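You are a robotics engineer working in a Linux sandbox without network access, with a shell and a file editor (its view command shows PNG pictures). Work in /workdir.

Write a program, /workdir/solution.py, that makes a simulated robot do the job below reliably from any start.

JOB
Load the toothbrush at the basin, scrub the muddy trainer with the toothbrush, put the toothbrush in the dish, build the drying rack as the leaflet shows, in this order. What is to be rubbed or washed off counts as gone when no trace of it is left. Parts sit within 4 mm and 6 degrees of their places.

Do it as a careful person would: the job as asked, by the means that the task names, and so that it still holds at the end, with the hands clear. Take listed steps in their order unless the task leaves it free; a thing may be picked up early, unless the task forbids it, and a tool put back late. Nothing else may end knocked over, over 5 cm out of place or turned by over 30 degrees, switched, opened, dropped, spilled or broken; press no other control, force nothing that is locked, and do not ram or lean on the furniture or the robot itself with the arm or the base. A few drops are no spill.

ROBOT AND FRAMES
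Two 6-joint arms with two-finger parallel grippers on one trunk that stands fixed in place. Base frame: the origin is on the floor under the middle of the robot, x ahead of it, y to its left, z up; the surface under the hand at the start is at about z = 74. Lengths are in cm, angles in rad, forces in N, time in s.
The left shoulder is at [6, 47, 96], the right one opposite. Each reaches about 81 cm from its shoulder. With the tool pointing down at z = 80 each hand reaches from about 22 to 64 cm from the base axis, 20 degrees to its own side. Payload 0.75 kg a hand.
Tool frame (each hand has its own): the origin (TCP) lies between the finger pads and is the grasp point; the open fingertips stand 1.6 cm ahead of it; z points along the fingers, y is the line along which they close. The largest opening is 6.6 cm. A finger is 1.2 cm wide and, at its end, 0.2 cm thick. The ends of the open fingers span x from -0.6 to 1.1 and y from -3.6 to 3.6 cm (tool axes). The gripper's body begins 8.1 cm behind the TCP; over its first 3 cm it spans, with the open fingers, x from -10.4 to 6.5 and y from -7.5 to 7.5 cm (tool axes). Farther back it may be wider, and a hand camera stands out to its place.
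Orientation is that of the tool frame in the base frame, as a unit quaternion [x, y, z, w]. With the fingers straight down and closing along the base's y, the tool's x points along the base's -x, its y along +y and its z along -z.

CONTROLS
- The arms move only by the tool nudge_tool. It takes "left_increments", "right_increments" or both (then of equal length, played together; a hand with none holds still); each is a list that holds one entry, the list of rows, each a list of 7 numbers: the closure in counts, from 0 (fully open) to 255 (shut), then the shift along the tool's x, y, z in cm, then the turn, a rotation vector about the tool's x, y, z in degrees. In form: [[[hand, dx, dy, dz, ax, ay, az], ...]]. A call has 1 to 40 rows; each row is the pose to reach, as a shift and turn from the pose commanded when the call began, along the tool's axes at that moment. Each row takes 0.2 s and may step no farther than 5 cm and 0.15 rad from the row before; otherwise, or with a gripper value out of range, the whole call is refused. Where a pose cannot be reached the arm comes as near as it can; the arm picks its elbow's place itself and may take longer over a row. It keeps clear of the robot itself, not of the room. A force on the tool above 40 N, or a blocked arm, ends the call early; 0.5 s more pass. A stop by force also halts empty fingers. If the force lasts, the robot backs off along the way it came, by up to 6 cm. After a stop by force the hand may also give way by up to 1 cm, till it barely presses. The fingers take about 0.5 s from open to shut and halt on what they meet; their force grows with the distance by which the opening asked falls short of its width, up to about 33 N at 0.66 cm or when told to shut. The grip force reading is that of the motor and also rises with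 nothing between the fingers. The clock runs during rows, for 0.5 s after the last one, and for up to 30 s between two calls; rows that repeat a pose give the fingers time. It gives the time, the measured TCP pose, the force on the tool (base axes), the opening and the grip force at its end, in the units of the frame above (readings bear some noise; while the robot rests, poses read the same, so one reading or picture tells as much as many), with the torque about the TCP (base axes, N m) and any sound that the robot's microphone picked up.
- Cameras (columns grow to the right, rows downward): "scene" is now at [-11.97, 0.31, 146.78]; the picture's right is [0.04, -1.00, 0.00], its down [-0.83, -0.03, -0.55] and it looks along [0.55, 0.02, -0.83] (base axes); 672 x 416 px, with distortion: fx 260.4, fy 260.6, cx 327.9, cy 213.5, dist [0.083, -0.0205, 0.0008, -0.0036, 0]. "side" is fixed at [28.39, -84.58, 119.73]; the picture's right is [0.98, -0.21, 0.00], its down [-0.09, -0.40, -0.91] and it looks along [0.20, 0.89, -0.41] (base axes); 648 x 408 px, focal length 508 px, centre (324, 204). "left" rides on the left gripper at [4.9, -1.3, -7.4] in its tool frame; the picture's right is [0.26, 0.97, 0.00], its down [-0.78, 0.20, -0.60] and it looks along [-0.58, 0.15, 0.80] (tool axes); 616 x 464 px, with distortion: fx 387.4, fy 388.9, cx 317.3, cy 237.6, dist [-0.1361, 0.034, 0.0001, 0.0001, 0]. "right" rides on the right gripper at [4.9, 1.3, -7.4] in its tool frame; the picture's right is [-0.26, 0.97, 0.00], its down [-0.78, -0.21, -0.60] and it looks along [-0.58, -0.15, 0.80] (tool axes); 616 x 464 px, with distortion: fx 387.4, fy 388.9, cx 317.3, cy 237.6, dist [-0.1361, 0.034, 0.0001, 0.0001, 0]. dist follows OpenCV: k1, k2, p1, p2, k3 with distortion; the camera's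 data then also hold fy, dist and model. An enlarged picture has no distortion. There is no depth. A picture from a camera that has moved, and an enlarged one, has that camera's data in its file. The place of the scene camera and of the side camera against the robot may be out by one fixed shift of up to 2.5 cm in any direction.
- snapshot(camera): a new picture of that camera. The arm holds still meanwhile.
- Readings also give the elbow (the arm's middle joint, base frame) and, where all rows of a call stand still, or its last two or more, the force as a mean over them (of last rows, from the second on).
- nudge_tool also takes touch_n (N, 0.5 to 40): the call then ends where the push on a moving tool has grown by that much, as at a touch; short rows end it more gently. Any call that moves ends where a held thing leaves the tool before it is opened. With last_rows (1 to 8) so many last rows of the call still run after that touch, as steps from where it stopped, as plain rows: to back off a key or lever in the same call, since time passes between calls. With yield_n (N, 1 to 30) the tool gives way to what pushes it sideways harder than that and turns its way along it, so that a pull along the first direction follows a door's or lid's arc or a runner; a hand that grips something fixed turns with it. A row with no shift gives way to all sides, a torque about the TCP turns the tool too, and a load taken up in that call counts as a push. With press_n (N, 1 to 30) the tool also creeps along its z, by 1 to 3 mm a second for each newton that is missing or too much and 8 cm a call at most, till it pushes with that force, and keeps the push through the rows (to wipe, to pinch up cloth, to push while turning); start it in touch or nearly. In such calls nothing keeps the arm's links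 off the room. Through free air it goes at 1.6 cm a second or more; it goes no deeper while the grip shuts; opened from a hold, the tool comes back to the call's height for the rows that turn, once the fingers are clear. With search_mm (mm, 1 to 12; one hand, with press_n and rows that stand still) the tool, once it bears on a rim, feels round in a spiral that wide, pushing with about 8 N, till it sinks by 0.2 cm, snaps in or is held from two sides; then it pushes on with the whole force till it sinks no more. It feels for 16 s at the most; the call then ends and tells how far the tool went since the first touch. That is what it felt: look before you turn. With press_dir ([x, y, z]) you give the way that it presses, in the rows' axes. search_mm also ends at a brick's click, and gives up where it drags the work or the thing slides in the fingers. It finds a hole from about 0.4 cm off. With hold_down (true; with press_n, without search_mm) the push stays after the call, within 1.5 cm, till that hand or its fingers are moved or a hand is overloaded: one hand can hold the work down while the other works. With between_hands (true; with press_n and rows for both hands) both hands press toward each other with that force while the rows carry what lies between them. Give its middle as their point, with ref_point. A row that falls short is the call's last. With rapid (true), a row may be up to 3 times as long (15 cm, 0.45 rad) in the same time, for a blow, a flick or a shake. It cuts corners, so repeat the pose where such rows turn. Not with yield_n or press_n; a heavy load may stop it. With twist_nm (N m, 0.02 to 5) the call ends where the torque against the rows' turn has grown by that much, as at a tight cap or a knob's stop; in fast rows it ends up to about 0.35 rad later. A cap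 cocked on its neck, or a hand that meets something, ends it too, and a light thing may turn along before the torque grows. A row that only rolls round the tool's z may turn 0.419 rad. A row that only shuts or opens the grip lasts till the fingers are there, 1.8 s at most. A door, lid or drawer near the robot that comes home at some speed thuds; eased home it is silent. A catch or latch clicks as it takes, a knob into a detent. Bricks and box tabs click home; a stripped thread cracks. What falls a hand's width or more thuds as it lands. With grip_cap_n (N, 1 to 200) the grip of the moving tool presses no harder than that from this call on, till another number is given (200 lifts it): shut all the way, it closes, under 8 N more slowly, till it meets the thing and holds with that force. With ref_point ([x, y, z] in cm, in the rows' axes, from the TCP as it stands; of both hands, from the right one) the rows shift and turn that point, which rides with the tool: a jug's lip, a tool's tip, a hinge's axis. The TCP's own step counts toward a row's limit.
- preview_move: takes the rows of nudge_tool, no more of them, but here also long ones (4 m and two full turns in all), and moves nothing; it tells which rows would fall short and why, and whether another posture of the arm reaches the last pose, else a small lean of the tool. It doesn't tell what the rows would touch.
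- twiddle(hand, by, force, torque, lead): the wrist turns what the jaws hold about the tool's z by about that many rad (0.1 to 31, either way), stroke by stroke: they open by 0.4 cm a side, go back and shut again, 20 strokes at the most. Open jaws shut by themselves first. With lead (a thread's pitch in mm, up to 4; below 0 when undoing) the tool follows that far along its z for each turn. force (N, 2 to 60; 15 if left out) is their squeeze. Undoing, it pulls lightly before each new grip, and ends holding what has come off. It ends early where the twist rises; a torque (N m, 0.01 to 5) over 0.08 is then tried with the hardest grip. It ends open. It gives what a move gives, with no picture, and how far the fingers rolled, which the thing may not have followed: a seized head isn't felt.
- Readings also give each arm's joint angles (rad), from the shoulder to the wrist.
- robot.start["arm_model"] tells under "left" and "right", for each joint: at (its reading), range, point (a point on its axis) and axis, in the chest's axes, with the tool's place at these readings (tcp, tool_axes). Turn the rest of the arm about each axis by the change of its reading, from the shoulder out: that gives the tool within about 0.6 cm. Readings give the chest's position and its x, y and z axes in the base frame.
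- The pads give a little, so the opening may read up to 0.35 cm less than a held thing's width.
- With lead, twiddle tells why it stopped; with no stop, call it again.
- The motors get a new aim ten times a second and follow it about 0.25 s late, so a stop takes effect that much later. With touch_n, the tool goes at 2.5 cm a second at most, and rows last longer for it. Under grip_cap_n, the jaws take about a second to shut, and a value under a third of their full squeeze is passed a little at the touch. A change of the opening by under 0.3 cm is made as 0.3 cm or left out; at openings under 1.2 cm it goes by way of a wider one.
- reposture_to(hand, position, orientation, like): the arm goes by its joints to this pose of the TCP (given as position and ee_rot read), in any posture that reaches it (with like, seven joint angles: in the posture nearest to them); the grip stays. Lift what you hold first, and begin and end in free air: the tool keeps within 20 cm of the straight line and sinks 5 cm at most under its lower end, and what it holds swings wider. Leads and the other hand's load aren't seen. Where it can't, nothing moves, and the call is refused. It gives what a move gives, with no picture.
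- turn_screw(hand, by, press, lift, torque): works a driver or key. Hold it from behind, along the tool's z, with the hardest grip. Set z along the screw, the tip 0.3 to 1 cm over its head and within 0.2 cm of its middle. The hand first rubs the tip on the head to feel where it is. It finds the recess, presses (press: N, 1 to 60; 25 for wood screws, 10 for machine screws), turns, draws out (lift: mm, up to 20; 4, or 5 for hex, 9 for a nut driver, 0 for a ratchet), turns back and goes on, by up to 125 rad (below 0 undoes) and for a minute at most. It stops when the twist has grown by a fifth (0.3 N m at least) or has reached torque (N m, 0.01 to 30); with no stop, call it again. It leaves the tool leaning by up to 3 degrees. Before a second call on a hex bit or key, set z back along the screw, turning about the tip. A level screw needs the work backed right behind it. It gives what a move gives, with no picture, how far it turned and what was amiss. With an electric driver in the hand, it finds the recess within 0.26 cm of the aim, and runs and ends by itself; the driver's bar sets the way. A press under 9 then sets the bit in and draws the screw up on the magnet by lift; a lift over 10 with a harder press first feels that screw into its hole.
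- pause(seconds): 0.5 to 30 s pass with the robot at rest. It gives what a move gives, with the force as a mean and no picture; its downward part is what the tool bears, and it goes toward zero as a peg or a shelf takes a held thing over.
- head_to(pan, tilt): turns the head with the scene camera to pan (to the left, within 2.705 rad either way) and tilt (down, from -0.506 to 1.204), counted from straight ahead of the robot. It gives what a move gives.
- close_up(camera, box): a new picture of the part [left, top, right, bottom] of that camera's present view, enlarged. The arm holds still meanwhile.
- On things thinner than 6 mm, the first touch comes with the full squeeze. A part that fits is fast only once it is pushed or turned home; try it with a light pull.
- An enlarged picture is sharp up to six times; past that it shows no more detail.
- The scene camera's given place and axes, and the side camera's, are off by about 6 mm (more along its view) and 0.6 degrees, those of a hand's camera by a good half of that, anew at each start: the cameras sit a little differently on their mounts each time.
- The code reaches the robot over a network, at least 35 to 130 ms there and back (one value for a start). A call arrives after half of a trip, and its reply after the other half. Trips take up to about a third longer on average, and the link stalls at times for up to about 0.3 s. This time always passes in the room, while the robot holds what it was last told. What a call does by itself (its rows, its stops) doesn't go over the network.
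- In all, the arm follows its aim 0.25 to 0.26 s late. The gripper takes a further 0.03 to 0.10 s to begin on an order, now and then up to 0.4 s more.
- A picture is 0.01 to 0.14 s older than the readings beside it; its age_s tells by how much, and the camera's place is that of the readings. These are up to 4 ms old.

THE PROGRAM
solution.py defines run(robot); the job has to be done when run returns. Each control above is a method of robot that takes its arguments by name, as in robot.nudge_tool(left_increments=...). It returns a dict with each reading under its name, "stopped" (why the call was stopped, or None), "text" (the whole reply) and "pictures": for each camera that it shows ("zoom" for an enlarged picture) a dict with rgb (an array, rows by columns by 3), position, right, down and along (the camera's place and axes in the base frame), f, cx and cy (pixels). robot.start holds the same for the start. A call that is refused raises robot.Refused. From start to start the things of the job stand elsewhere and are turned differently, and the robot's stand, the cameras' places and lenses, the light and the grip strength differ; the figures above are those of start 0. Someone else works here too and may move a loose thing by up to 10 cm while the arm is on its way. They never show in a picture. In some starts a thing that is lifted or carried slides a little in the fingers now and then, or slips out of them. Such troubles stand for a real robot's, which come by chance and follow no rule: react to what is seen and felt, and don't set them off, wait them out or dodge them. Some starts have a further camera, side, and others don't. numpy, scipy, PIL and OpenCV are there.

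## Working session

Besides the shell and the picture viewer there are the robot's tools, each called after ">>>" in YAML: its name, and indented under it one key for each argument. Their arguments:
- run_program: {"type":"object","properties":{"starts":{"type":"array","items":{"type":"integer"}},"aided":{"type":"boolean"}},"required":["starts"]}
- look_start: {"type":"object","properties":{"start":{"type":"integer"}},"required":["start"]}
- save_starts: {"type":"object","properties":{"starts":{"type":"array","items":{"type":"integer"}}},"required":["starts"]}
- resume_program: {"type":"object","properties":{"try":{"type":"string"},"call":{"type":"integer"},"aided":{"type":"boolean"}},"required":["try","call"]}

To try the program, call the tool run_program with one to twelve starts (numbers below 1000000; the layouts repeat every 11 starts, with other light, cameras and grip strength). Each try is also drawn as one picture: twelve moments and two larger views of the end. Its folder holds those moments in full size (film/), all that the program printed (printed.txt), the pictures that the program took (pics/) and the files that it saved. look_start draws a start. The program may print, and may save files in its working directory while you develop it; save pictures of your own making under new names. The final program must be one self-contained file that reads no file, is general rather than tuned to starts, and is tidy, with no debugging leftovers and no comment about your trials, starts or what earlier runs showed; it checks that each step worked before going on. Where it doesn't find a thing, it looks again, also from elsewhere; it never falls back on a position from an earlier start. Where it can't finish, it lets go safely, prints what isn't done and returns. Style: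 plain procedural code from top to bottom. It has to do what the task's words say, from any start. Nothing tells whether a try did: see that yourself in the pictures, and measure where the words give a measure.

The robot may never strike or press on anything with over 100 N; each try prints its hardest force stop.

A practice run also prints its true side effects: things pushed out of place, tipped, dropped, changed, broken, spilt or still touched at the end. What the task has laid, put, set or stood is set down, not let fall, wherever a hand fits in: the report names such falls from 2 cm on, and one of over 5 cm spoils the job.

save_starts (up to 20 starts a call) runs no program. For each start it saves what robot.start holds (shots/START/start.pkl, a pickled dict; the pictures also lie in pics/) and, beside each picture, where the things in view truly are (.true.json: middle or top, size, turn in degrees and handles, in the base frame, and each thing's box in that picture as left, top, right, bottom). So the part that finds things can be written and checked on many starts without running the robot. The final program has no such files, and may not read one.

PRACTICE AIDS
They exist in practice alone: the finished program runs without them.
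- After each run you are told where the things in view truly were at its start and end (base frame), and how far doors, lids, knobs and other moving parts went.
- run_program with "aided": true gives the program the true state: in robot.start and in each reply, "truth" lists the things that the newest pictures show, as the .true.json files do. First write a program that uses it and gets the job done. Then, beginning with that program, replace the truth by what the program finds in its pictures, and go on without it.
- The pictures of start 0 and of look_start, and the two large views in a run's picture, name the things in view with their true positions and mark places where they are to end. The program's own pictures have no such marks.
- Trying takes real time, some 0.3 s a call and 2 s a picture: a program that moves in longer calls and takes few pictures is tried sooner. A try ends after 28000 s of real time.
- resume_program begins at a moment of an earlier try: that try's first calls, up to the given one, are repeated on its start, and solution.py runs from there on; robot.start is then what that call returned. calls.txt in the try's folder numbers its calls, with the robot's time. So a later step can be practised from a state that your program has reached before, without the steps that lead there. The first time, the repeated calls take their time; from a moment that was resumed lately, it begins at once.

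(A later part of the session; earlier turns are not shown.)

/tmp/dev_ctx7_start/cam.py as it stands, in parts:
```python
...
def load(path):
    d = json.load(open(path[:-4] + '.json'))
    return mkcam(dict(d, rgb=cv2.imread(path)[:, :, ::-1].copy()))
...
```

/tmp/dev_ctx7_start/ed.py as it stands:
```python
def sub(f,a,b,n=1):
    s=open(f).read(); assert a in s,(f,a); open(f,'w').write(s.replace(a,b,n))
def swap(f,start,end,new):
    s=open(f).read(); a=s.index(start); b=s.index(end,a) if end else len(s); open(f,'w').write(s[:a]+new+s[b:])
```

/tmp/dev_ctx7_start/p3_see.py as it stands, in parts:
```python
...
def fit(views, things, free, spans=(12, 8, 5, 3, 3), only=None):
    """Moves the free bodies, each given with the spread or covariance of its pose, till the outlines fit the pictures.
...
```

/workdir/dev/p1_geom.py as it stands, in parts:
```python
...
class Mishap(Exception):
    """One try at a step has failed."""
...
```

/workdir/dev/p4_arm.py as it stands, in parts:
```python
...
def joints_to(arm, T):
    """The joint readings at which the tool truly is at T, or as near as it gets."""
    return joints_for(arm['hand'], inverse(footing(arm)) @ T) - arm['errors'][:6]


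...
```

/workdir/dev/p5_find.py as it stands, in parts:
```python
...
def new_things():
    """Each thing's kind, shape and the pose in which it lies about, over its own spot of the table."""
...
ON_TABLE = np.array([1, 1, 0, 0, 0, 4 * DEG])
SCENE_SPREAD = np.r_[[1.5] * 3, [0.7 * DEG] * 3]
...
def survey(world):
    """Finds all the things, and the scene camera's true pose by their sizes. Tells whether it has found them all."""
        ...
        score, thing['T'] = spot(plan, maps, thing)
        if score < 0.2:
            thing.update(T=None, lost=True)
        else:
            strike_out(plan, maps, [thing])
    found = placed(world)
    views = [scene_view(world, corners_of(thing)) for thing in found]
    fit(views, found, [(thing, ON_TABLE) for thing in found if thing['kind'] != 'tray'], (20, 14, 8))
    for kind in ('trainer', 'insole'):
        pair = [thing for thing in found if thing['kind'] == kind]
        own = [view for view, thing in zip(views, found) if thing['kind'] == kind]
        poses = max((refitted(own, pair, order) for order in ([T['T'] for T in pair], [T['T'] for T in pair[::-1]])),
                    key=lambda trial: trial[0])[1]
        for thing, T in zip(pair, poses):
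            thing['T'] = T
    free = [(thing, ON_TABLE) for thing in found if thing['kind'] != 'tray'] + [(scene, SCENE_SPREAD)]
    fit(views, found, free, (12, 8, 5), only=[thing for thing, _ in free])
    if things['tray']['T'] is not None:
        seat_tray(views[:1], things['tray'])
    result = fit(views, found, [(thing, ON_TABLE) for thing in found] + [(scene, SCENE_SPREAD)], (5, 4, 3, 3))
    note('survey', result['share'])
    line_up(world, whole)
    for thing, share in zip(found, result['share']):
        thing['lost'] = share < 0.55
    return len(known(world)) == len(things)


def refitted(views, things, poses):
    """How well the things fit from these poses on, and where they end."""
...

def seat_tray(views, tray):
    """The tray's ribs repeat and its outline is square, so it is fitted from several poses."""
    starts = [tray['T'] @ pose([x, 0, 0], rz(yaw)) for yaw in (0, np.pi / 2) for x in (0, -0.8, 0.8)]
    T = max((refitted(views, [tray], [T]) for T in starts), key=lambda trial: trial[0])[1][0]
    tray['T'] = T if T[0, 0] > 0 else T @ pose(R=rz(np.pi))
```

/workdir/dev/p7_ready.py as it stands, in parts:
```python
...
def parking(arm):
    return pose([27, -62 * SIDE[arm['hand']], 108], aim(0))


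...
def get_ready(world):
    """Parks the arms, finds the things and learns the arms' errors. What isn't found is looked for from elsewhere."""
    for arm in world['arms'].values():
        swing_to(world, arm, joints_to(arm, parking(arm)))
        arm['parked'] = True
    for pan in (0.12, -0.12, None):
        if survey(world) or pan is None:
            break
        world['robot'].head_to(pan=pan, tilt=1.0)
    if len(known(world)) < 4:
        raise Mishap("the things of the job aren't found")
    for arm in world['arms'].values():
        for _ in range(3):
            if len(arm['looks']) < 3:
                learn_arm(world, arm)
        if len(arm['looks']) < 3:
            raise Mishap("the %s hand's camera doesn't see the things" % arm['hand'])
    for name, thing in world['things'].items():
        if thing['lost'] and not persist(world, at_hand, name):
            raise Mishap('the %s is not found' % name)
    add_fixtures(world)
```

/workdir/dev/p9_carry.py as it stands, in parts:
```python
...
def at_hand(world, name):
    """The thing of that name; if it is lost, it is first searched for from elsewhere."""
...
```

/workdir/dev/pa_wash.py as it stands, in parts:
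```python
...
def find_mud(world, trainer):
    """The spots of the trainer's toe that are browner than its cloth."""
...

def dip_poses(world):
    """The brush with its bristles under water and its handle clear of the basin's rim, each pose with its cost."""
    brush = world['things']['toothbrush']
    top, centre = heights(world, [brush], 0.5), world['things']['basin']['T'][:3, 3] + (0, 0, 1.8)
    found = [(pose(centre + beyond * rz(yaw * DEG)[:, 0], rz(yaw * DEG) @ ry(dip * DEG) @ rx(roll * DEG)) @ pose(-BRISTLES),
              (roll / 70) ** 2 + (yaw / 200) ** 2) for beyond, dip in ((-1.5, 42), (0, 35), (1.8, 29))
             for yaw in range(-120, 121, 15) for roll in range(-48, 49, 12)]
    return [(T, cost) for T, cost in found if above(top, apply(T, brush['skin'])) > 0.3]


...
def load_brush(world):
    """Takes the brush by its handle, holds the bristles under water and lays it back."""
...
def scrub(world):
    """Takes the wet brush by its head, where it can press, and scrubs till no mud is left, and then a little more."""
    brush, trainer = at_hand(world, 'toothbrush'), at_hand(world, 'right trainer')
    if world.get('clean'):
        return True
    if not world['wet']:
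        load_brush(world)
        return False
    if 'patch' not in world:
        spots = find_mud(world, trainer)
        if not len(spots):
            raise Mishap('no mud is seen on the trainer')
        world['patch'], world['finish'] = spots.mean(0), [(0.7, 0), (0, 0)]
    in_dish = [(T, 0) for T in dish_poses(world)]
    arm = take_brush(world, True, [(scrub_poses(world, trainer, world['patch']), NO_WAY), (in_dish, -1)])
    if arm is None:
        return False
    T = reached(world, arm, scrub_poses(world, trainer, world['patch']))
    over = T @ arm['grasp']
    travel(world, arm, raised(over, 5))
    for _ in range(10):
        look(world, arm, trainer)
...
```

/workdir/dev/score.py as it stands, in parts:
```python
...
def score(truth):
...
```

```bash
cd /workdir/dev; cat replay.py | head -80; cat d_aid.py | head -60; cat t_ready.py | head -40; ls /workdir/shots | tr '\n' ' '; df -h /workdir | tail -1
```

```text
exec(open('/workdir/dev/dv2.py').read())
class Replay:
    class Refused(Exception): pass
    def __init__(s, run):
        s.log0 = pickle.load(open('/workdir/runs/%s/log.pkl' % run, 'rb')); s.start = s.log0[0][2]; s.k = 0; s.log=[0]
    def __getattr__(s, n):
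        def g(**k):
            s.k += 1; s.log.append(0)
            name, kw, r = s.log0[s.k]
            assert name == n, (s.k, name, n)
            return r
        return g
def note(*a): print(' '.join(('%.2f' % x if isinstance(x, float) else str(x)) for x in a))
def truth_of(reply, name):
    key={'right trainer':'muddy trainer','left trainer':'washed trainer','left insole':'left washed insole','right insole':'right washed insole'}.get(name, 'side frame' if 'frame' in name else 'cross rail' if 'rail' in name else name)
    return [t for t in reply.get('truth',[]) if t['name']==key and 'centre' in t]
def centre_of(thing):
    c={'trainer':(0,0,5.3),'frame':(0,0,8.25),'insole':(-4.85,.3*thing['side'],.2),'brush':(0,0,0)}.get(thing['kind'],(0,0,0))
    return apply(thing['T'],c)
FORMS={}
def relook(run,n,log=None):
    world,hand,name,a,k,at=pickle.load(open('/workdir/runs/%s/look_%03d.pkl'%(run,n),'rb'))
    R=Replay.__new__(Replay); R.log0=log or pickle.load(open('/workdir/runs/%s/log.pkl'%run,'rb')); R.k=at; R.log=[0]*(at+1); R.offline_look=1
    world['robot']=R; fresh=new_things()
    for m,t in world['things'].items():
        if m not in FORMS: FORMS[m]=fresh[m]; prepare(FORMS[m])
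        for key in ('hanging','resting','grasps'): t[key]=FORMS[m][key]
        t.update(t['hanging' if any(a['held'] is t for a in world['arms'].values()) else 'resting'])
    return world,world['arms'][hand],world['things'][name],a,k
def against_truth(world,thing):
    R=world['robot']; c=centre_of(thing)
    ts=truth_of(R.log0[R.k][2],thing['name'])+truth_of(R.log0[R.k-1][2],thing['name']); tr=truth_of(R.log0[R.k][2],'rack tray')+truth_of(R.start if 'start' in R.__dict__ else R.log0[0][2],'rack tray')
    if not ts: return 'no truth'
    g=np.r_[world['things']['tray']['T'][:2,3]-tr[0]['centre'][:2],0] if tr else 0
    t=min(ts,key=lambda t:length(c-t['centre']))
    return 'err %s yaw %.1f/%s tilt %.1f/%s'%(c-g-t['centre'],heading(thing['T'])/DEG,t.get('yaw'),np.arccos(thing['T'][2,2])/DEG,t.get('tilt'))


# ---- development aids
import pickle, time
np.set_printoptions(precision=2, suppress=True, linewidth=200)
def truth_poses(truth):
    out = {}; seen = set()
    for t in truth:
        n = t['name']
        if 'centre' not in t or 'yaw' not in t or (n, tuple(t['centre'])) in seen: continue
        seen.add((n, tuple(t['centre']))); c = np.array(t['centre']); a = t['yaw'] * DEG; g = np.r_[c[:2], TABLE]
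        if n == 'rack tray': out['tray'] = pose(g, rz(a + np.pi / 2))
        if n == 'side frame': out['frame' + '12'['frame1' in out]] = pose(c, rz(a - np.pi / 2) @ rx(np.pi / 2)) @ pose([0, 0, -8.25])
        if n == 'cross rail': out['rail' + '12'['rail1' in out]] = pose(c, rz(a + np.pi / 2))
        if 'washed insole' in n: out[n.split()[0] + ' insole'] = pose(c, rz(a)) @ pose([4.85, -(.3 if 'left' in n else -.3), -.2])
        if 'trainer' in n: out['left trainer' if 'washed' in n else 'right trainer'] = pose(g, rz(a))
        if n == 'toothbrush': out['toothbrush'] = pose(c + [0, 0, .03], rz(a))
        if n == 'basin': out['basin'] = pose(g)
        if n == 'dish': out['dish'] = pose(g, rz(a + np.pi / 2))
    return out
NOTES = []; T0 = time.time()
def note(*a):
    line_ = ' '.join(('%.2f' % x if isinstance(x, float) else str(x)) for x in a)
    NOTES.append(line_)
    with open('notes.txt', 'a') as f: f.write('%4d ' % (time.time() - T0) + line_ + '\n')
class Spy:
    """records every call for offline replay"""
    def __init__(self, robot):
        self.r = robot; self.start = robot.start; self.Refused = robot.Refused; self.log = [('start', {}, dict(robot.start))]; self.truth = robot.start.get('truth')
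    def __getattr__(self, n):
        f = getattr(self.r, n)
        def g(**k):
            r = f(**k); self.log.append((n, k, dict(r))); self.last = r; return r
        return g
    def dump(self):
        note('peak MB', __import__('resource').getrusage(0).ru_maxrss // 1024)
        pickle.dump(self.log, open('log.pkl', 'wb'))
def save_world(world, name):
    pickle.dump({k: v for k, v in world.items() if k != 'robot'}, open(name + '.pkl', 'wb'))
    note('saved', name, 'after call', len(world['robot'].log) - 1)
U = np.array([1, 1, 1, 57.3, 57.3, 57.3])
LOOKS = []
def versus(world, thing, views, things):
    """saves the overlay and compares with the truth"""
    ims = []
    for v in views:
        im = np.clip(215 * np.maximum(v['image'], 0) ** .75, 0, 255).astype(np.uint8); im[~v['valid']] //= 2
        p = outline(v, things, 5.0)
        if p is not None:
            off, f = find_borders(v, p, 3)
            for q, o, ff in zip(p['pixel'], off, f): cv2.circle(im, tuple(np.int32(np.rint(q * 8))), 7, (0, 255, 0) if ff and abs(o) < 1.8 else (255, 0, 0), -1, cv2.LINE_AA, 3)
        ims.append(cv2.resize(im, (int(im.shape[1] * 416 / im.shape[0]), 416), interpolation=cv2.INTER_AREA))
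    n = world.get('calls', 0) + len(world['robot'].log) - 1
    cv2.imwrite('look_%03d.jpg' % n, np.hstack(ims)[:, :, ::-1])
    ts = [t for r in world['robot'].log[-len(views):] if r != 0 for t in r[2].get('truth', []) if 'centre' in t and t['name'] == TRUE_NAME(thing['name'])]
    tr = [t for r in world['robot'].log if r != 0 for t in r[2].get('truth', []) if t['name'] == 'rack tray']
    if not ts or not tr: return '#%d' % n
    c = centre_of(thing) - np.r_[world['things']['tray']['T'][:2, 3] - tr[-1]['centre'][:2], 0]; t = min(ts, key=lambda t: length(c - t['centre']))
    return '#%d err %s yaw %.1f/%s tilt %.1f/%s' % (n, c - t['centre'], heading(thing['T']) / DEG, t.get('yaw'), np.arccos(min(thing['T'][2, 2], 1)) / DEG, t.get('tilt'))
def TRUE_NAME(name):

def run(robot):
    robot = Spy(robot)
    try:
        world = new_world(robot)
        get_ready(world)
        save_world(world, 'ready')
    except Trouble as e: print('TROUBLE', e)
    finally: robot.dump()
0 1 10 2 3 4 5 6 7 8 9 /dev/vda        252G   25G   58G  30% /
```

```bash
cd /workdir/runs; for d in 03[4689]_* 042_* 043_*; do [ -f $d/notes.txt ] && (echo -n "$d "; grep refit $d/notes.txt | head -4 | sed 's/.*refit//' | tr -d '[]' | awk '{m[NR]=($1+$2)/2} END{printf "tr %.3f %.3f d=%+.3f   in %.3f %.3f d=%+.3f\n", m[1],m[2],m[1]-m[2],m[3],m[4],m[3]-m[4]}'); done; cat /workdir/dev/dv2.py | head -30
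```

```text
034_start26 tr 0.645 0.500 d=+0.145   in 0.760 0.365 d=+0.395
034_start27 tr 0.595 0.515 d=+0.080   in 0.380 0.805 d=-0.425
034_start28 tr 0.730 0.555 d=+0.175   in 0.650 0.345 d=+0.305
034_start29 tr 0.605 0.505 d=+0.100   in 0.570 0.345 d=+0.225
034_start30 tr 0.980 0.610 d=+0.370   in 0.990 0.420 d=+0.570
034_start31 tr 0.725 0.570 d=+0.155   in 0.640 0.430 d=+0.210
034_start32 tr 0.665 0.550 d=+0.115   in 1.000 0.365 d=+0.635
034_start33 tr 0.660 0.490 d=+0.170   in 0.565 0.365 d=+0.200
034_start34 tr 0.670 0.565 d=+0.105   in 0.400 0.630 d=-0.230
034_start35 tr 0.655 0.570 d=+0.085   in 0.345 0.890 d=-0.545
034_start36 tr 0.775 0.575 d=+0.200   in 0.750 0.410 d=+0.340
034_start37 tr 0.730 0.515 d=+0.215   in 0.725 0.375 d=+0.350
036_start38 tr 0.605 0.490 d=+0.115   in 0.720 0.400 d=+0.320
036_start39 tr 0.950 0.600 d=+0.350   in 0.755 0.365 d=+0.390
036_start40 tr 0.980 0.605 d=+0.375   in 1.000 0.340 d=+0.660
036_start41 tr 0.530 0.505 d=+0.025   in 0.695 0.355 d=+0.340
036_start42 tr 0.950 0.600 d=+0.350   in 0.375 0.950 d=-0.575
036_start43 tr 0.665 0.555 d=+0.110   in 0.975 0.325 d=+0.650
036_start44 tr 0.930 0.615 d=+0.315   in 0.750 0.360 d=+0.390
036_start45 tr 0.740 0.555 d=+0.185   in 1.000 0.355 d=+0.645
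036_start46 tr 0.965 0.615 d=+0.350   in 0.355 0.985 d=-0.630
036_start47 tr 0.570 0.500 d=+0.070   in 0.740 0.435 d=+0.305
036_start48 tr 0.610 0.520 d=+0.090   in 0.640 0.405 d=+0.235
036_start49 tr 0.600 0.470 d=+0.130   in 0.815 0.345 d=+0.470
038_start50 tr 0.575 0.510 d=+0.065   in 0.660 0.335 d=+0.325
038_start51 tr 0.795 0.535 d=+0.260   in 0.665 0.405 d=+0.260
038_start52 tr 0.955 0.635 d=+0.320   in 0.715 0.385 d=+0.330
038_start53 tr 0.630 0.560 d=+0.070   in 0.405 0.730 d=-0.325
038_start54 tr 0.740 0.570 d=+0.170   in 0.765 0.345 d=+0.420
038_start55 tr 0.575 0.490 d=+0.085   in 0.890 0.350 d=+0.540
038_start56 tr 0.605 0.550 d=+0.055   in 0.630 0.390 d=+0.240
038_start57 tr 0.590 0.460 d=+0.130   in 0.305 0.460 d=-0.155
038_start58 tr 0.710 0.600 d=+0.110   in 0.700 0.390 d=+0.310
038_start59 tr 0.675 0.485 d=+0.190   in 0.935 0.340 d=+0.595
038_start60 tr 0.805 0.530 d=+0.275   in 0.840 0.375 d=+0.465
038_start61 tr 0.805 0.560 d=+0.245   in 0.705 0.365 d=+0.340
039_start62 tr 0.620 0.490 d=+0.130   in 0.460 0.320 d=+0.140
039_start63 tr 0.715 0.555 d=+0.160   in 0.860 0.400 d=+0.460
039_start64 tr 0.730 0.560 d=+0.170   in 0.365 0.995 d=-0.630
039_start65 tr 0.590 0.515 d=+0.075   in 0.665 0.370 d=+0.295
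039_start66 tr 0.535 0.500 d=+0.035   in 0.655 0.360 d=+0.295
039_start67 tr 0.555 0.560 d=-0.005   in 0.380 0.680 d=-0.300
039_start68 tr 0.675 0.525 d=+0.150   in 0.410 0.840 d=-0.430
039_start69 tr 0.520 0.530 d=-0.010   in 0.580 0.335 d=+0.245
039_start70 tr 0.955 0.535 d=+0.420   in 0.750 0.400 d=+0.350
039_start71 tr 0.725 0.455 d=+0.270   in 0.830 0.395 d=+0.435
039_start72 tr 0.515 0.505 d=+0.010   in 0.460 0.355 d=+0.105
039_start73 tr 0.985 0.555 d=+0.430   in 0.690 0.385 d=+0.305
042_start74 tr 0.575 0.520 d=+0.055   in 0.630 0.365 d=+0.265
042_start75 tr 0.960 0.600 d=+0.360   in 0.385 0.785 d=-0.400
042_start76 tr 0.615 0.525 d=+0.090   in 0.565 0.360 d=+0.205
042_start77 tr 0.890 0.565 d=+0.325   in 1.000 0.340 d=+0.660
042_start78 tr 0.685 0.550 d=+0.135   in 0.830 0.385 d=+0.445
042_start79 tr 0.560 0.470 d=+0.090   in 0.390 0.785 d=-0.395
042_start80 tr 0.715 0.570 d=+0.145   in 0.405 0.810 d=-0.405
042_start81 tr 0.535 0.485 d=+0.050   in 0.600 0.380 d=+0.220
042_start82 tr 0.660 0.530 d=+0.130   in 0.385 0.890 d=-0.505
042_start83 tr 0.630 0.530 d=+0.100   in 0.565 0.350 d=+0.215
042_start84 tr 0.730 0.535 d=+0.195   in 0.530 0.335 d=+0.195
043_start78 tr 0.685 0.555 d=+0.130   in 0.830 0.375 d=+0.455
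043_start81 tr 0.535 0.490 d=+0.045   in 0.610 0.380 d=+0.230
import pickle,json,glob,sys,time
for f in sorted(glob.glob('/workdir/dev/p[0-9a-z]_*.py'))+['/workdir/dev/d_aid.py']:
    exec(compile(open(f).read(),f,'exec'))
np.set_printoptions(precision=2, suppress=True, linewidth=200)
def tone(view,gain=1.): return np.clip(215*gain*np.maximum(view['image'],0)**.75,0,255).astype(np.uint8)
def overlay(view, things, span=4, gain=1.0, scale=1):
    im = cv2.resize(tone(view,gain), None, fx=scale, fy=scale)
    p = outline(view, things, 4.0)
    if p is not None:
        off, f = find_borders(view, p, span)
        for q, o, ff in zip(p['pixel'], off, f):
            cv2.circle(im, tuple(np.int32(np.rint(((q + .5) * scale - .5) * 8))), 6, (0, 255, 0) if ff and abs(o) < 1.8 else (255, 0, 0), -1, cv2.LINE_AA, 3)
    return im
def wire(view,things,gain=1.,scale=1):
    im = cv2.resize(tone(view,gain), None, fx=scale, fy=scale)
    for n,t,p,_ in paint(view,things)[1]: cv2.polylines(im,[np.int32(((p+.5)*scale-.5)*8)],True,(255,255,0),1,cv2.LINE_AA,3)
    return im
def show(ims, n=2, name='/workdir/m.png'):
    if not isinstance(ims, list): ims = [ims]; n = 1
    h = max(i.shape[0] for i in ims); w = max(i.shape[1] for i in ims); W = np.zeros((h * ((len(ims) + n - 1) // n), w * n, 3), np.uint8)
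    for k, i in enumerate(ims): W[k // n * h:k // n * h + i.shape[0], k % n * w:k % n * w + i.shape[1]] = i
    cv2.imwrite(name, W[:, :, ::-1])
def read_pose(r, h): return pose(r[h + '_position'], Rotation.from_quat(r[h + '_ee_rot']).as_matrix())
```

```bash
cd /workdir/dev; python3 - <<'E'
from ed import *
swap('p5_find.py', "    for kind in ('trainer', 'insole'):\n        pair =", "    if things['tray']['T'] is not None:\n        seat_tray", """    free = [(thing, ON_TABLE) for thing in found if thing['kind'] != 'tray'] + [(scene, SCENE_SPREAD)]
    for _ in range(2):
        sort_pairs(views, found)
        fit(views, found, free, (12, 8, 5), only=[thing for thing, _ in free])
""")
sub('p5_find.py', "def seat_tray(views, tray):", '''def sort_pairs(views, things):
    """Tells left from right by the outlines, given a view of each thing. This is sure only once the camera is fitted."""
    for kind in ('trainer', 'insole'):
        pair = [thing for thing in things if thing['kind'] == kind]
        own = [view for view, thing in zip(views, things) if thing['kind'] == kind]
        poses = [thing['T'] for thing in pair]
        _, poses = max((refitted(own, pair, order) for order in (poses, poses[::-1])), key=lambda trial: trial[0])
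        for thing, T in zip(pair, poses):
            thing['T'] = T


def seat_tray(views, tray):''')
E
sed -n '/^def survey/,/^def refitted/p' p5_find.py
cat > r35.py <<'E'
"""replays the first survey from a run's pics/ folder"""
exec(open('/workdir/dev/replay.py').read())
from PIL import Image
import os,re
class Pics:
    class Refused(Exception): pass
    def __init__(s,d):
        s.fs=[f for f in sorted(glob.glob(d+'/pics/*.png')) if not os.path.basename(f).startswith('000')]; s.k=0
        s.fs=[f for f in s.fs if f.endswith(('_scene.png','_zoom.png'))]
    def get(s,kind):
        f=s.fs[s.k]; s.k+=1; assert f.endswith(kind+'.png'),(f,kind)
        p=json.load(open(f[:-3]+'json')); p['rgb']=np.array(Image.open(f).convert('RGB')); return dict(pictures={kind:p})
    def snapshot(s,camera): return s.get('scene')
    def close_up(s,camera,box): return s.get('zoom')
base=pickle.load(open('/workdir/runs/043_start78/w0.pkl','rb'))
for d in [d for a in sys.argv[1:] for d in sorted(glob.glob('/workdir/runs/%s*'%a))]:
    N=[]; note=lambda *a:N.append(a)
    R=Pics(d); 
    # skip pictures that came with the parking moves
    n=[i for i,f in enumerate(R.fs) if f.endswith('_zoom.png')][0]; R.k=n-3
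    world=dict(robot=R,things=new_things(),arms=base['arms'],fixtures=[])
    for arm in world['arms'].values(): arm['errors']=np.zeros(11); arm['q']=joints_to(arm,parking(arm)); arm['width']=6.6
    t=time.time(); ok=survey(world)
    m=[float(a[1].mean()) for a in N if a[0]=='refit'][:8]
    sh=[a[1] for a in N if a[0]=='survey'][0]
    th=world['things']; y=lambda n: th[n]['T'][1,3]
    print(d[14:],ok,'first tr %+.2f in %+.2f | second tr %.2f/%.2f in %.2f/%.2f'%(m[0]-m[1],m[2]-m[3],*m[4:8]),'min share %.2f'%sh.min(),'order',y('left trainer')>y('right trainer'),y('left insole')>y('right insole'),'%.0fs'%(time.time()-t),flush=True)
E
python3 r35.py 044
```

```text
def survey(world):
    """Finds all the things, and the scene camera's true pose by their sizes. Tells whether it has found them all."""
    things, picture = world['things'], world['robot'].snapshot(camera='scene')['pictures']['scene']
    scene = world['scene'] = dict(T=camera_pose(picture), lens=picture)
    line_up(world, scene_view(world))
    whole = world['view'] = scene_view(world)
    world['span'] = table_span(whole)
    plan = plan_view(whole, world['span'])
    maps = likeness(plan)
    for thing in things.values():
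        score, thing['T'] = spot(plan, maps, thing)
        if score < 0.2:
            thing.update(T=None, lost=True)
        else:
            strike_out(plan, maps, [thing])
    found = placed(world)
    views = [scene_view(world, corners_of(thing)) for thing in found]
    fit(views, found, [(thing, ON_TABLE) for thing in found if thing['kind'] != 'tray'], (20, 14, 8))
    free = [(thing, ON_TABLE) for thing in found if thing['kind'] != 'tray'] + [(scene, SCENE_SPREAD)]
    for _ in range(2):
        sort_pairs(views, found)
        fit(views, found, free, (12, 8, 5), only=[thing for thing, _ in free])
    if things['tray']['T'] is not None:
        seat_tray(views[:1], things['tray'])
    result = fit(views, found, [(thing, ON_TABLE) for thing in found] + [(scene, SCENE_SPREAD)], (5, 4, 3, 3))
    note('survey', result['share'])
    line_up(world, whole)
    for thing, share in zip(found, result['share']):
        thing['lost'] = share < 0.55
    return len(known(world)) == len(things)


def refitted(views, things, poses):
044_start85 True first tr +0.10 in +0.16 | second tr 0.97/0.63 in 1.00/0.38 min share 0.89 order True True 7s
044_start86 True first tr -0.01 in -0.08 | second tr 0.60/0.98 in 1.00/0.33 min share 0.86 order True True 6s
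044_start87 True first tr +0.08 in +0.33 | second tr 0.98/0.63 in 1.00/0.34 min share 0.86 order True True 5s
044_start88 True first tr +0.18 in +0.47 | second tr 0.97/0.61 in 1.00/0.36 min share 0.93 order True True 6s
044_start89 True first tr +0.22 in -0.65 | second tr 0.97/0.59 in 1.00/0.35 min share 0.86 order True True 6s
044_start90 True first tr +0.10 in +0.25 | second tr 0.98/0.64 in 1.00/0.37 min share 0.88 order True True 5s
044_start91 True first tr +0.35 in +0.44 | second tr 0.98/0.60 in 1.00/0.36 min share 0.93 order True True 7s
044_start92 True first tr +0.26 in +0.46 | second tr 0.98/0.59 in 1.00/0.36 min share 0.84 order True True 6s
044_start93 True first tr +0.13 in -0.32 | second tr 0.96/0.54 in 1.00/0.36 min share 0.87 order True True 5s
044_start94 True first tr +0.09 in +0.24 | second tr 0.98/0.62 in 1.00/0.37 min share 0.88 order True True 5s
044_start95 True first tr -0.23 in +0.32 | second tr 0.98/0.57 in 1.00/0.37 min share 0.84 order True True 5s
```

```bash
cd /workdir/dev; (python3 r35.py 034 036 042 > /tmp/a.txt 2>&1 &  python3 r35.py 038 039 > /tmp/b.txt 2>&1; wait); cat /tmp/a.txt /tmp/b.txt
```

```text
Traceback (most recent call last):
  File "/workdir/dev/r35.py", line 20, in <module>
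    n=[i for i,f in enumerate(R.fs) if f.endswith('_zoom.png')][0]; R.k=n-3
      ~~~~~~~~~~~~~~~~~~~~~~~~~~~~~~~~~~~~~~~~~~~~~~~~~~~~~~~~~^^^
IndexError: list index out of range
038_start50 True first tr +0.06 in +0.33 | second tr 0.98/0.63 in 1.00/0.36 min share 0.91 order True True 6s
038_start51 True first tr +0.26 in +0.26 | second tr 0.98/0.58 in 1.00/0.35 min share 0.86 order True True 7s
038_start52 True first tr +0.32 in +0.33 | second tr 0.97/0.66 in 1.00/0.37 min share 0.93 order True True 5s
038_start53 True first tr +0.07 in -0.32 | second tr 0.97/0.61 in 1.00/0.34 min share 0.84 order True True 6s
038_start54 True first tr +0.17 in +0.42 | second tr 0.99/0.62 in 1.00/0.35 min share 0.88 order True True 6s
038_start55 True first tr +0.08 in +0.54 | second tr 0.97/0.62 in 1.00/0.34 min share 0.92 order True True 7s
038_start56 True first tr +0.06 in +0.24 | second tr 0.97/0.58 in 1.00/0.34 min share 0.85 order True True 7s
038_start57 True first tr +0.13 in -0.15 | second tr 0.97/0.62 in 1.00/0.36 min share 0.85 order True True 6s
038_start58 True first tr +0.11 in +0.31 | second tr 0.98/0.59 in 1.00/0.36 min share 0.93 order True True 6s
038_start59 True first tr +0.19 in +0.59 | second tr 0.98/0.58 in 1.00/0.34 min share 0.85 order True True 8s
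038_start60 True first tr +0.28 in +0.47 | second tr 0.97/0.58 in 1.00/0.41 min share 0.93 order True True 6s
038_start61 True first tr +0.25 in +0.34 | second tr 0.97/0.63 in 1.00/0.39 min share 0.89 order True True 6s
039_start62 True first tr +0.12 in +0.14 | second tr 0.99/0.57 in 1.00/0.39 min share 0.84 order True True 6s
039_start63 True first tr +0.16 in +0.46 | second tr 0.97/0.66 in 1.00/0.35 min share 0.94 order True True 6s
039_start64 True first tr +0.17 in -0.62 | second tr 0.98/0.58 in 1.00/0.33 min share 0.85 order True True 6s
039_start65 True first tr +0.07 in +0.30 | second tr 0.98/0.63 in 1.00/0.34 min share 0.85 order True True 7s
039_start66 True first tr +0.04 in +0.29 | second tr 0.97/0.58 in 1.00/0.36 min share 0.86 order True True 7s
039_start67 True first tr -0.01 in -0.30 | second tr 0.60/0.97 in 1.00/0.33 min share 0.85 order True True 6s
039_start68 True first tr +0.15 in -0.43 | second tr 0.98/0.63 in 1.00/0.37 min share 0.93 order True True 6s
039_start69 True first tr -0.01 in +0.25 | second tr 0.60/0.97 in 1.00/0.35 min share 0.86 order True True 6s
039_start70 True first tr +0.42 in +0.35 | second tr 0.97/0.54 in 1.00/0.36 min share 0.92 order True True 5s
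039_start71 True first tr +0.27 in +0.44 | second tr 0.97/0.58 in 1.00/0.39 min share 0.89 order True True 7s
039_start72 True first tr +0.01 in +0.11 | second tr 0.98/0.61 in 1.00/0.37 min share 0.89 order True True 6s
039_start73 True first tr +0.43 in +0.30 | second tr 0.97/0.59 in 1.00/0.34 min share 0.80 order True True 6s
```

```bash
cd /workdir/dev; cat > uscore.py <<'E'
"""scores pasted end truths: start | tray x y yaw | mt | wt | f | f | r | r | li | ri  (x y z yaw each)"""
import sys,re,numpy as np
from score import score
for line in open(sys.argv[1]):
    if not line.strip(): continue
    s,rest=line.split(':',1)
    truth=[dict(name=n.strip(),centre=[float(x),float(y),float(z)],yaw=float(a)) for n,x,y,z,a in re.findall(r'([a-z ]+?) middle \[([-\d.]+), ([-\d.]+), ([-\d.]+)\], turned ([-\d.]+)',rest)]
    print(s,score(truth))
E
cat > /tmp/e044.txt <<'E'
85: toothbrush middle [35.7, 56.2, 74.9], turned 179.0; muddy trainer middle [41.4, -1.4, 80.2], turned -2.0; rack tray middle [41.6, 4.0, 75.4], turned -92.0; side frame middle [42.1, 17.2, 82.6], turned 88.0; cross rail middle [47.6, 4.0, 90.2], turned 88.0; side frame middle [41.2, -9.2, 82.6], turned -92.0; cross rail middle [35.7, 4.2, 90.2], turned 88.0; washed trainer middle [41.8, 9.8, 80.2], turned -1.0; left washed insole middle [37.0, 10.0, 91.0], turned -2.0; right washed insole middle [36.7, -1.5, 91.0], turned -2.0; dish middle [35.5, 56.1, 74.8], turned -91.0
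87: toothbrush middle [30.5, 50.6, 74.9], turned 14.0; muddy trainer middle [36.6, -6.2, 80.2], turned 4.0; rack tray middle [36.2, -0.6, 75.4], turned -87.0; side frame middle [35.5, 12.5, 82.6], turned 93.0; cross rail middle [42.3, -0.3, 90.2], turned -87.0; side frame middle [37.0, -13.8, 82.6], turned -87.0; cross rail middle [30.4, -0.8, 90.2], turned 93.0; washed trainer middle [35.9, 5.1, 80.2], turned 4.0; left washed insole middle [31.2, 4.9, 91.0], turned 3.0; right washed insole middle [31.8, -6.7, 91.0], turned 3.0; dish middle [30.5, 50.5, 74.8], turned -76.0
88: toothbrush middle [34.3, 61.7, 74.9], turned 2.0; muddy trainer middle [34.0, 5.2, 80.2], turned 1.0; rack tray middle [33.9, 10.8, 75.4], turned -88.0; side frame middle [33.6, 24.0, 82.6], turned 91.0; cross rail middle [40.0, 11.1, 90.2], turned -88.0; side frame middle [34.3, -2.4, 82.6], turned -88.0; cross rail middle [28.0, 10.6, 90.2], turned 92.0; washed trainer middle [33.8, 16.3, 80.2], turned 2.0; left washed insole middle [29.0, 16.5, 91.0], turned 1.0; right washed insole middle [29.3, 4.9, 91.0], turned 1.0; dish middle [34.3, 61.7, 74.8], turned -88.0
89: toothbrush middle [34.7, 50.7, 74.9], turned 180.0; muddy trainer middle [40.1, -6.3, 80.2], turned 1.0; rack tray middle [40.0, -0.6, 75.4], turned -89.0; side frame middle [39.9, 12.5, 82.6], turned 91.0; cross rail middle [46.0, -0.6, 90.2], turned 91.0; side frame middle [40.1, -13.9, 82.6], turned -89.0; cross rail middle [34.1, -0.6, 90.2], turned 91.0; washed trainer middle [40.0, 5.1, 80.2], turned 1.0; left washed insole middle [35.2, 5.1, 91.0], turned 0.0; right washed insole middle [35.3, -6.4, 91.0], turned 1.0; dish middle [34.8, 50.7, 74.8], turned -90.0
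90: toothbrush middle [36.3, 51.3, 74.9], turned -179.0; muddy trainer middle [42.4, -1.6, 80.2], turned 0.0; rack tray middle [42.3, 4.0, 75.4], turned -90.0; side frame middle [42.3, 17.2, 82.6], turned 90.0; cross rail middle [48.3, 4.2, 90.2], turned 90.0; side frame middle [42.4, -9.2, 82.6], turned -90.0; cross rail middle [36.3, 3.8, 90.2], turned 90.0; washed trainer middle [42.3, 9.5, 80.2], turned 1.0; left washed insole middle [37.5, 9.8, 91.0], turned 0.0; right washed insole middle [37.4, -1.8, 91.0], turned 1.0; dish middle [36.4, 51.3, 74.8], turned -89.0
91: toothbrush middle [35.8, 53.7, 74.9], turned 5.0; muddy trainer middle [43.0, -1.1, 80.2], turned 1.0; rack tray middle [43.0, 4.3, 75.4], turned -90.0; side frame middle [43.0, 17.5, 82.6], turned 90.0; cross rail middle [48.9, 4.5, 90.2], turned 90.0; side frame middle [43.0, -8.9, 82.6], turned -90.0; cross rail middle [36.9, 4.3, 90.2], turned 90.0; washed trainer middle [43.0, 9.9, 80.2], turned -1.0; left washed insole middle [38.0, 10.1, 91.0], turned 0.0; right washed insole middle [38.3, -1.4, 91.0], turned 0.0; dish middle [35.9, 53.8, 74.8], turned -79.0
92: toothbrush middle [30.3, 61.5, 74.9], turned 173.0; muddy trainer middle [35.7, -0.3, 80.2], turned 1.0; rack tray middle [35.6, 5.4, 75.4], turned -89.0; side frame middle [35.4, 18.6, 82.6], turned 91.0; cross rail middle [29.5, 5.3, 90.2], turned 91.0; side frame middle [35.8, -7.8, 82.6], turned -89.0; cross rail middle [41.6, 5.6, 90.2], turned -89.0; washed trainer middle [35.6, 11.1, 80.2], turned 1.0; left washed insole middle [30.6, 11.2, 91.0], turned 1.0; right washed insole middle [30.9, -0.5, 91.0], turned 1.0; dish middle [30.3, 61.6, 74.8], turned -97.0
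93: toothbrush middle [31.6, 37.4, 74.9], turned 1.0; muddy trainer middle [35.3, -16.4, 80.2], turned 3.0; rack tray middle [35.2, -10.7, 75.4], turned -88.0; side frame middle [34.7, 2.5, 82.6], turned 93.0; cross rail middle [41.3, -10.5, 90.2], turned -87.0; side frame middle [35.8, -23.9, 82.6], turned -87.0; cross rail middle [29.3, -11.0, 90.2], turned 93.0; washed trainer middle [35.0, -4.9, 80.2], turned 3.0; left washed insole middle [30.2, -5.1, 91.0], turned 3.0; right washed insole middle [30.7, -16.7, 91.0], turned 3.0; dish middle [31.5, 37.5, 74.8], turned -90.0
94: toothbrush middle [35.6, 55.1, 74.9], turned 174.0; muddy trainer middle [39.6, 0.8, 80.2], turned 2.0; rack tray middle [39.5, 6.2, 75.4], turned -88.0; side frame middle [39.1, 19.4, 82.6], turned 92.0; cross rail middle [45.4, 6.3, 90.2], turned -88.0; side frame middle [39.8, -7.0, 82.6], turned -88.0; cross rail middle [33.4, 6.0, 90.2], turned 92.0; washed trainer middle [39.4, 12.0, 80.2], turned 2.0; left washed insole middle [34.4, 11.9, 91.0], turned 1.0; right washed insole middle [34.7, 0.2, 91.0], turned 2.0; dish middle [35.5, 55.1, 74.8], turned -97.0
95: toothbrush middle [31.2, 47.2, 74.9], turned -3.0; muddy trainer middle [34.6, -5.7, 80.2], turned -1.0; rack tray middle [34.8, 0.0, 75.4], turned -91.0; side frame middle [35.1, 13.2, 82.6], turned 88.0; cross rail middle [40.7, -0.1, 90.2], turned -92.0; side frame middle [34.4, -13.2, 82.6], turned -91.0; cross rail middle [28.8, 0.2, 90.2], turned 88.0; washed trainer middle [34.9, 5.7, 80.2], turned -1.0; left washed insole middle [30.1, 6.1, 91.0], turned -2.0; right washed insole middle [29.7, -5.7, 91.0], turned -1.0; dish middle [31.3, 47.2, 74.8], turned -93.0
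E
python3 uscore.py /tmp/e044.txt
```

```text
85 worst 0.21 n=9 mt(-0.0 +0.2 +0) wt(+0.0 +0.2 +1) sf(+0.0 +0.0 +0) sf(+0.0 -0.0 +0) cr(-0.0 +0.2 +0) cr(+0.1 -0.0 +0) li(-0.0 +0.0 +0) ri(+0.1 +0.2 +0) brush 0.2 z74.9
87 worst 0.24 n=9 mt(+0.1 -0.0 +1) wt(+0.0 +0.1 +1) sf(+0.0 -0.1 +0) sf(+0.0 -0.0 +0) cr(+0.1 -0.0 +0) cr(+0.2 +0.1 +0) li(+0.1 -0.0 +0) ri(+0.1 -0.0 +0) brush 0.1 z74.9
88 worst 0.17 n=9 mt(-0.0 -0.0 -1) wt(+0.0 -0.1 +0) sf(+0.0 +0.0 -1) sf(+0.0 -0.0 +0) cr(+0.1 +0.1 +0) cr(+0.1 -0.0 +0) li(+0.1 +0.0 -1) ri(+0.0 +0.0 -1) brush 0.0 z74.9
89 worst 0.12 n=9 mt(+0.1 -0.1 +1) wt(+0.0 +0.1 +1) sf(+0.0 -0.1 +1) sf(-0.0 -0.1 +1) cr(-0.0 -0.1 +1) cr(+0.1 +0.0 +1) li(+0.0 -0.1 +0) ri(+0.1 +0.1 +1) brush 0.1 z74.9
90 worst 0.18 n=9 mt(+0.1 -0.0 +0) wt(+0.0 -0.1 +1) sf(+0.0 -0.0 +0) sf(+0.0 -0.0 +0) cr(+0.0 +0.2 +0) cr(-0.0 -0.2 +0) li(+0.0 -0.0 +0) ri(-0.1 +0.0 +1) brush 0.1 z74.9
91 worst 0.22 n=9 mt(+0.0 +0.2 +1) wt(+0.0 +0.0 -1) sf(+0.0 +0.0 +0) sf(+0.0 +0.0 +0) cr(-0.1 +0.2 +0) cr(-0.1 +0.0 +0) li(-0.2 -0.0 +0) ri(+0.1 +0.1 +0) brush 0.1 z74.9
92 worst 0.14 n=9 mt(+0.0 -0.1 +0) wt(+0.1 +0.1 +0) sf(-0.0 +0.0 +0) sf(-0.0 -0.0 +0) cr(-0.1 -0.0 +0) cr(+0.0 +0.1 +0) li(-0.1 +0.1 +0) ri(+0.0 -0.0 +0) brush 0.1 z74.9
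93 worst 0.21 n=9 mt(-0.1 -0.1 +1) wt(+0.0 +0.2 +1) sf(+0.0 +0.0 +1) sf(+0.0 -0.0 +1) cr(+0.1 -0.1 +1) cr(+0.1 -0.1 +1) li(+0.0 -0.0 +1) ri(+0.1 +0.0 +1) brush 0.1 z74.9
94 worst 0.21 n=9 mt(-0.0 +0.2 +0) wt(+0.1 +0.2 +0) sf(-0.0 +0.0 +0) sf(-0.0 -0.0 +0) cr(-0.1 -0.1 +0) cr(-0.1 -0.0 +0) li(-0.1 +0.0 -1) ri(-0.2 -0.1 +0) brush 0.1 z74.9
95 worst 0.16 n=9 mt(-0.0 -0.1 +1) wt(-0.1 +0.1 +1) sf(-0.0 +0.0 +0) sf(-0.1 -0.0 +1) cr(-0.1 +0.1 +0) cr(-0.0 +0.0 +0) li(-0.1 +0.2 +0) ri(-0.1 -0.0 +1) brush 0.1 z74.9
```

```bash
cd /workdir/dev; grep -h -m1 " mud " ../runs/03[689]_*/notes.txt ../runs/04[23]_*/notes.txt | awk '{print $3}' | sort -n | tr '\n' ' '; echo; python3 - <<'E'
from ed import *
sub('pa_wash.py', "def dip_poses(world):", '''def find_patch(world):
    """Notes which trainer is the muddy one, and the middle of its mud. Tells whether it has seen any."""
    most = 40
    for name in ('left trainer', 'right trainer'):
        with contextlib.suppress(Mishap):
            spots = find_mud(world, at_hand(world, name))
            if len(spots) > most:
                most = len(spots)
                world.update(muddy=name, patch=spots.mean(0), finish=[(0.7, 0), (0, 0)])
    return 'patch' in world


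def dip_poses(world):''')
swap('pa_wash.py', "    brush, trainer = at_hand(world, 'toothbrush'), at_hand(world, 'right trainer')\n", "    in_dish = ", """    if world.get('clean'):
        return True
    if not world['wet']:
        load_brush(world)
        return False
    if 'patch' not in world and not find_patch(world):
        raise Mishap('no mud is seen on the trainers')
    brush, trainer = at_hand(world, 'toothbrush'), at_hand(world, world['muddy'])
""")
sub('p7_ready.py', "        if survey(world) or pan is None:", "        if (survey(world) and find_patch(world)) or pan is None:")
E
sed -n '/^def scrub(/,/^    over/p' pa_wash.py; python3 r35.py 036 042 | cut -c1-120
```

```text
808 809 815 821 823 824 827 829 832 833 833 834 834 835 836 836 837 837 837 838 840 841 841 841 842 843 843 845 847 848 848 848 849 849 850 851 853 853 853 853 854 855 855 856 856 857 857 863 868 
def scrub(world):
    """Takes the wet brush by its head, where it can press, and scrubs till no mud is left, and then a little more."""
    if world.get('clean'):
        return True
    if not world['wet']:
        load_brush(world)
        return False
    if 'patch' not in world and not find_patch(world):
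        raise Mishap('no mud is seen on the trainers')
    brush, trainer = at_hand(world, 'toothbrush'), at_hand(world, world['muddy'])
    in_dish = [(T, 0) for T in dish_poses(world)]
    arm = take_brush(world, True, [(scrub_poses(world, trainer, world['patch']), NO_WAY), (in_dish, -1)])
    if arm is None:
        return False
    T = reached(world, arm, scrub_poses(world, trainer, world['patch']))
    over = T @ arm['grasp']
036_start38 True first tr +0.11 in +0.32 | second tr 0.96/0.54 in 1.00/0.37 min share 0.88 order True True 7s
036_start39 True first tr +0.35 in +0.39 | second tr 0.97/0.63 in 1.00/0.40 min share 0.89 order True True 6s
036_start40 True first tr +0.37 in +0.66 | second tr 0.99/0.61 in 1.00/0.35 min share 0.85 order True True 7s
036_start41 True first tr +0.02 in +0.34 | second tr 0.97/0.63 in 1.00/0.41 min share 0.90 order True True 6s
036_start42 True first tr +0.34 in -0.57 | second tr 0.97/0.60 in 1.00/0.38 min share 0.83 order True True 5s
036_start43 True first tr +0.11 in +0.66 | second tr 0.99/0.62 in 1.00/0.35 min share 0.91 order True True 6s
036_start44 True first tr +0.32 in +0.39 | second tr 0.97/0.62 in 1.00/0.35 min share 0.92 order True True 7s
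036_start45 True first tr +0.18 in +0.64 | second tr 0.97/0.58 in 1.00/0.37 min share 0.94 order True True 6s
036_start46 True first tr +0.35 in -0.63 | second tr 0.98/0.63 in 1.00/0.38 min share 0.87 order True True 6s
036_start47 True first tr +0.07 in +0.31 | second tr 0.97/0.60 in 1.00/0.37 min share 0.91 order True True 6s
036_start48 True first tr +0.09 in +0.24 | second tr 0.98/0.51 in 1.00/0.35 min share 0.88 order True True 7s
036_start49 True first tr +0.13 in +0.47 | second tr 0.95/0.58 in 1.00/0.37 min share 0.86 order True True 6s
042_start74 False first tr +0.06 in +0.27 | second tr 0.97/0.64 in 0.99/0.43 min share 0.22 order True True 6s
042_start75 True first tr +0.36 in -0.40 | second tr 0.98/0.60 in 1.00/0.35 min share 0.85 order True True 6s
042_start76 True first tr +0.09 in +0.21 | second tr 0.98/0.62 in 1.00/0.33 min share 0.88 order True True 6s
042_start77 True first tr +0.32 in +0.66 | second tr 0.97/0.62 in 1.00/0.34 min share 0.83 order True True 6s
042_start78 True first tr +0.13 in +0.45 | second tr 0.96/0.57 in 1.00/0.37 min share 0.89 order True True 7s
042_start79 True first tr +0.09 in -0.39 | second tr 0.98/0.62 in 1.00/0.36 min share 0.88 order True True 7s
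042_start80 True first tr +0.14 in -0.40 | second tr 0.98/0.58 in 1.00/0.37 min share 0.89 order True True 7s
042_start81 True first tr +0.05 in +0.22 | second tr 0.98/0.57 in 1.00/0.33 min share 0.83 order True True 6s
042_start82 True first tr +0.13 in -0.51 | second tr 0.95/0.58 in 1.00/0.39 min share 0.90 order True True 6s
042_start83 True first tr +0.10 in +0.22 | second tr 0.98/0.63 in 1.00/0.39 min share 0.84 order True True 5s
042_start84 True first tr +0.20 in +0.20 | second tr 0.98/0.57 in 1.00/0.36 min share 0.85 order True True 6s
```

```bash
cd /workdir/dev; cat > toes.py <<'E'
"""first and last close-up of the muddy toe (the 6x zooms taken while scrubbing) for each try of a run"""
import sys,glob,json,numpy as np,cv2
rows=[]
for d in sorted(glob.glob('/workdir/runs/%s_*'%sys.argv[1])):
    fs=sorted(glob.glob(d+'/pics/*.png'),key=lambda f:int(f.split('/')[-1].split('_')[0])); kinds=[f[:-4].split('_')[-1] for f in fs]
    # hand, zoom, hand, zoom, zoom = look at trainer, look at brush, find_mud
    at=[i+4 for i in range(len(fs)-4) if kinds[i] in('left','right') and kinds[i+1]=='zoom' and kinds[i+2]==kinds[i] and kinds[i+3:i+5]==['zoom','zoom']]
    if not at: continue
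    ims=[]
    for i in (at[0],at[-1]):
        im=cv2.imread(fs[i]); h,w=im.shape[:2]; r=int(json.load(open(fs[i][:-3]+'json'))['f']*4.2/90)
        c=im[h//2-r:h//2+r,w//2-r:w//2+r].astype(np.float32); c=np.clip(c*200/np.percentile(im,90),0,255)
        ims.append(cv2.resize(c.astype(np.uint8),(210,210),interpolation=cv2.INTER_CUBIC))
    cv2.putText(ims[0],d.split('start')[-1]+' x%d'%len(at),(4,18),0,.6,(0,255,255),2); rows.append(np.hstack(ims))
while len(rows)%3: rows.append(np.zeros_like(rows[0]))
cv2.imwrite('/tmp/v.png',np.vstack([np.hstack(rows[i:i+3]) for i in range(0,len(rows),3)]))
E
python3 toes.py 044
```

```text
(no output)
```

View /tmp/v.png

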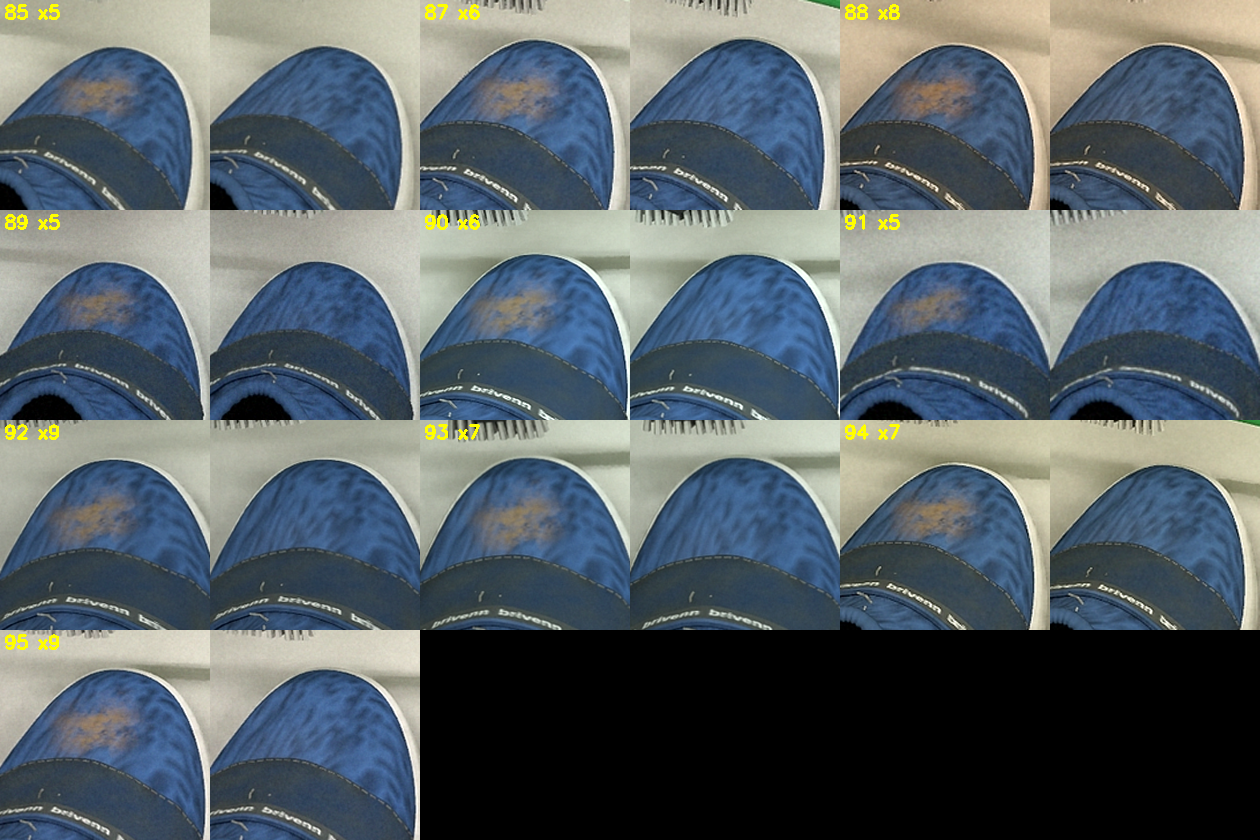

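```bash
cd /workdir/dev; cat > toes2.py <<'E'
"""brown channel of every toe close-up, one row a try"""
import sys,glob,json,numpy as np,cv2
rows=[]
for d in sorted(glob.glob('/workdir/runs/%s_*'%sys.argv[1])):
    if len(sys.argv)>2 and d.split('start')[-1] not in sys.argv[2:]: continue
    fs=sorted(glob.glob(d+'/pics/*.png'),key=lambda f:int(f.split('/')[-1].split('_')[0])); kinds=[f[:-4].split('_')[-1] for f in fs]
    at=[i+4 for i in range(len(fs)-4) if kinds[i] in('left','right') and kinds[i+1]=='zoom' and kinds[i+2]==kinds[i] and kinds[i+3:i+5]==['zoom','zoom']]
    ims=[]
    for i in at[-9:]:
        im=cv2.imread(fs[i]); h,w=im.shape[:2]; r=int(json.load(open(fs[i][:-3]+'json'))['f']*3.2/90)
        c=cv2.GaussianBlur(im[h//2-r:h//2+r,w//2-r:w//2+r].astype(np.float32),(0,0),2.5)
        b=(c[...,2]-c[...,0])/(c[...,2]+c[...,0]); b-=np.percentile(b[r//2:-r//2,r//2:-r//2],10)
        ims.append(cv2.resize(cv2.applyColorMap(np.uint8(np.clip(b*255/0.2,0,255)),cv2.COLORMAP_INFERNO),(140,140)))
    if not ims: continue
    cv2.putText(ims[0],d.split('start')[-1],(4,18),0,.6,(255,0,0),2); rows.append(np.hstack(ims+[ims[0]*0]*(9-len(ims))))
cv2.imwrite('/tmp/v.png',np.vstack(rows))
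E
python3 toes2.py 044 85 88 92 93 94 95
```

```text
(no output)
```

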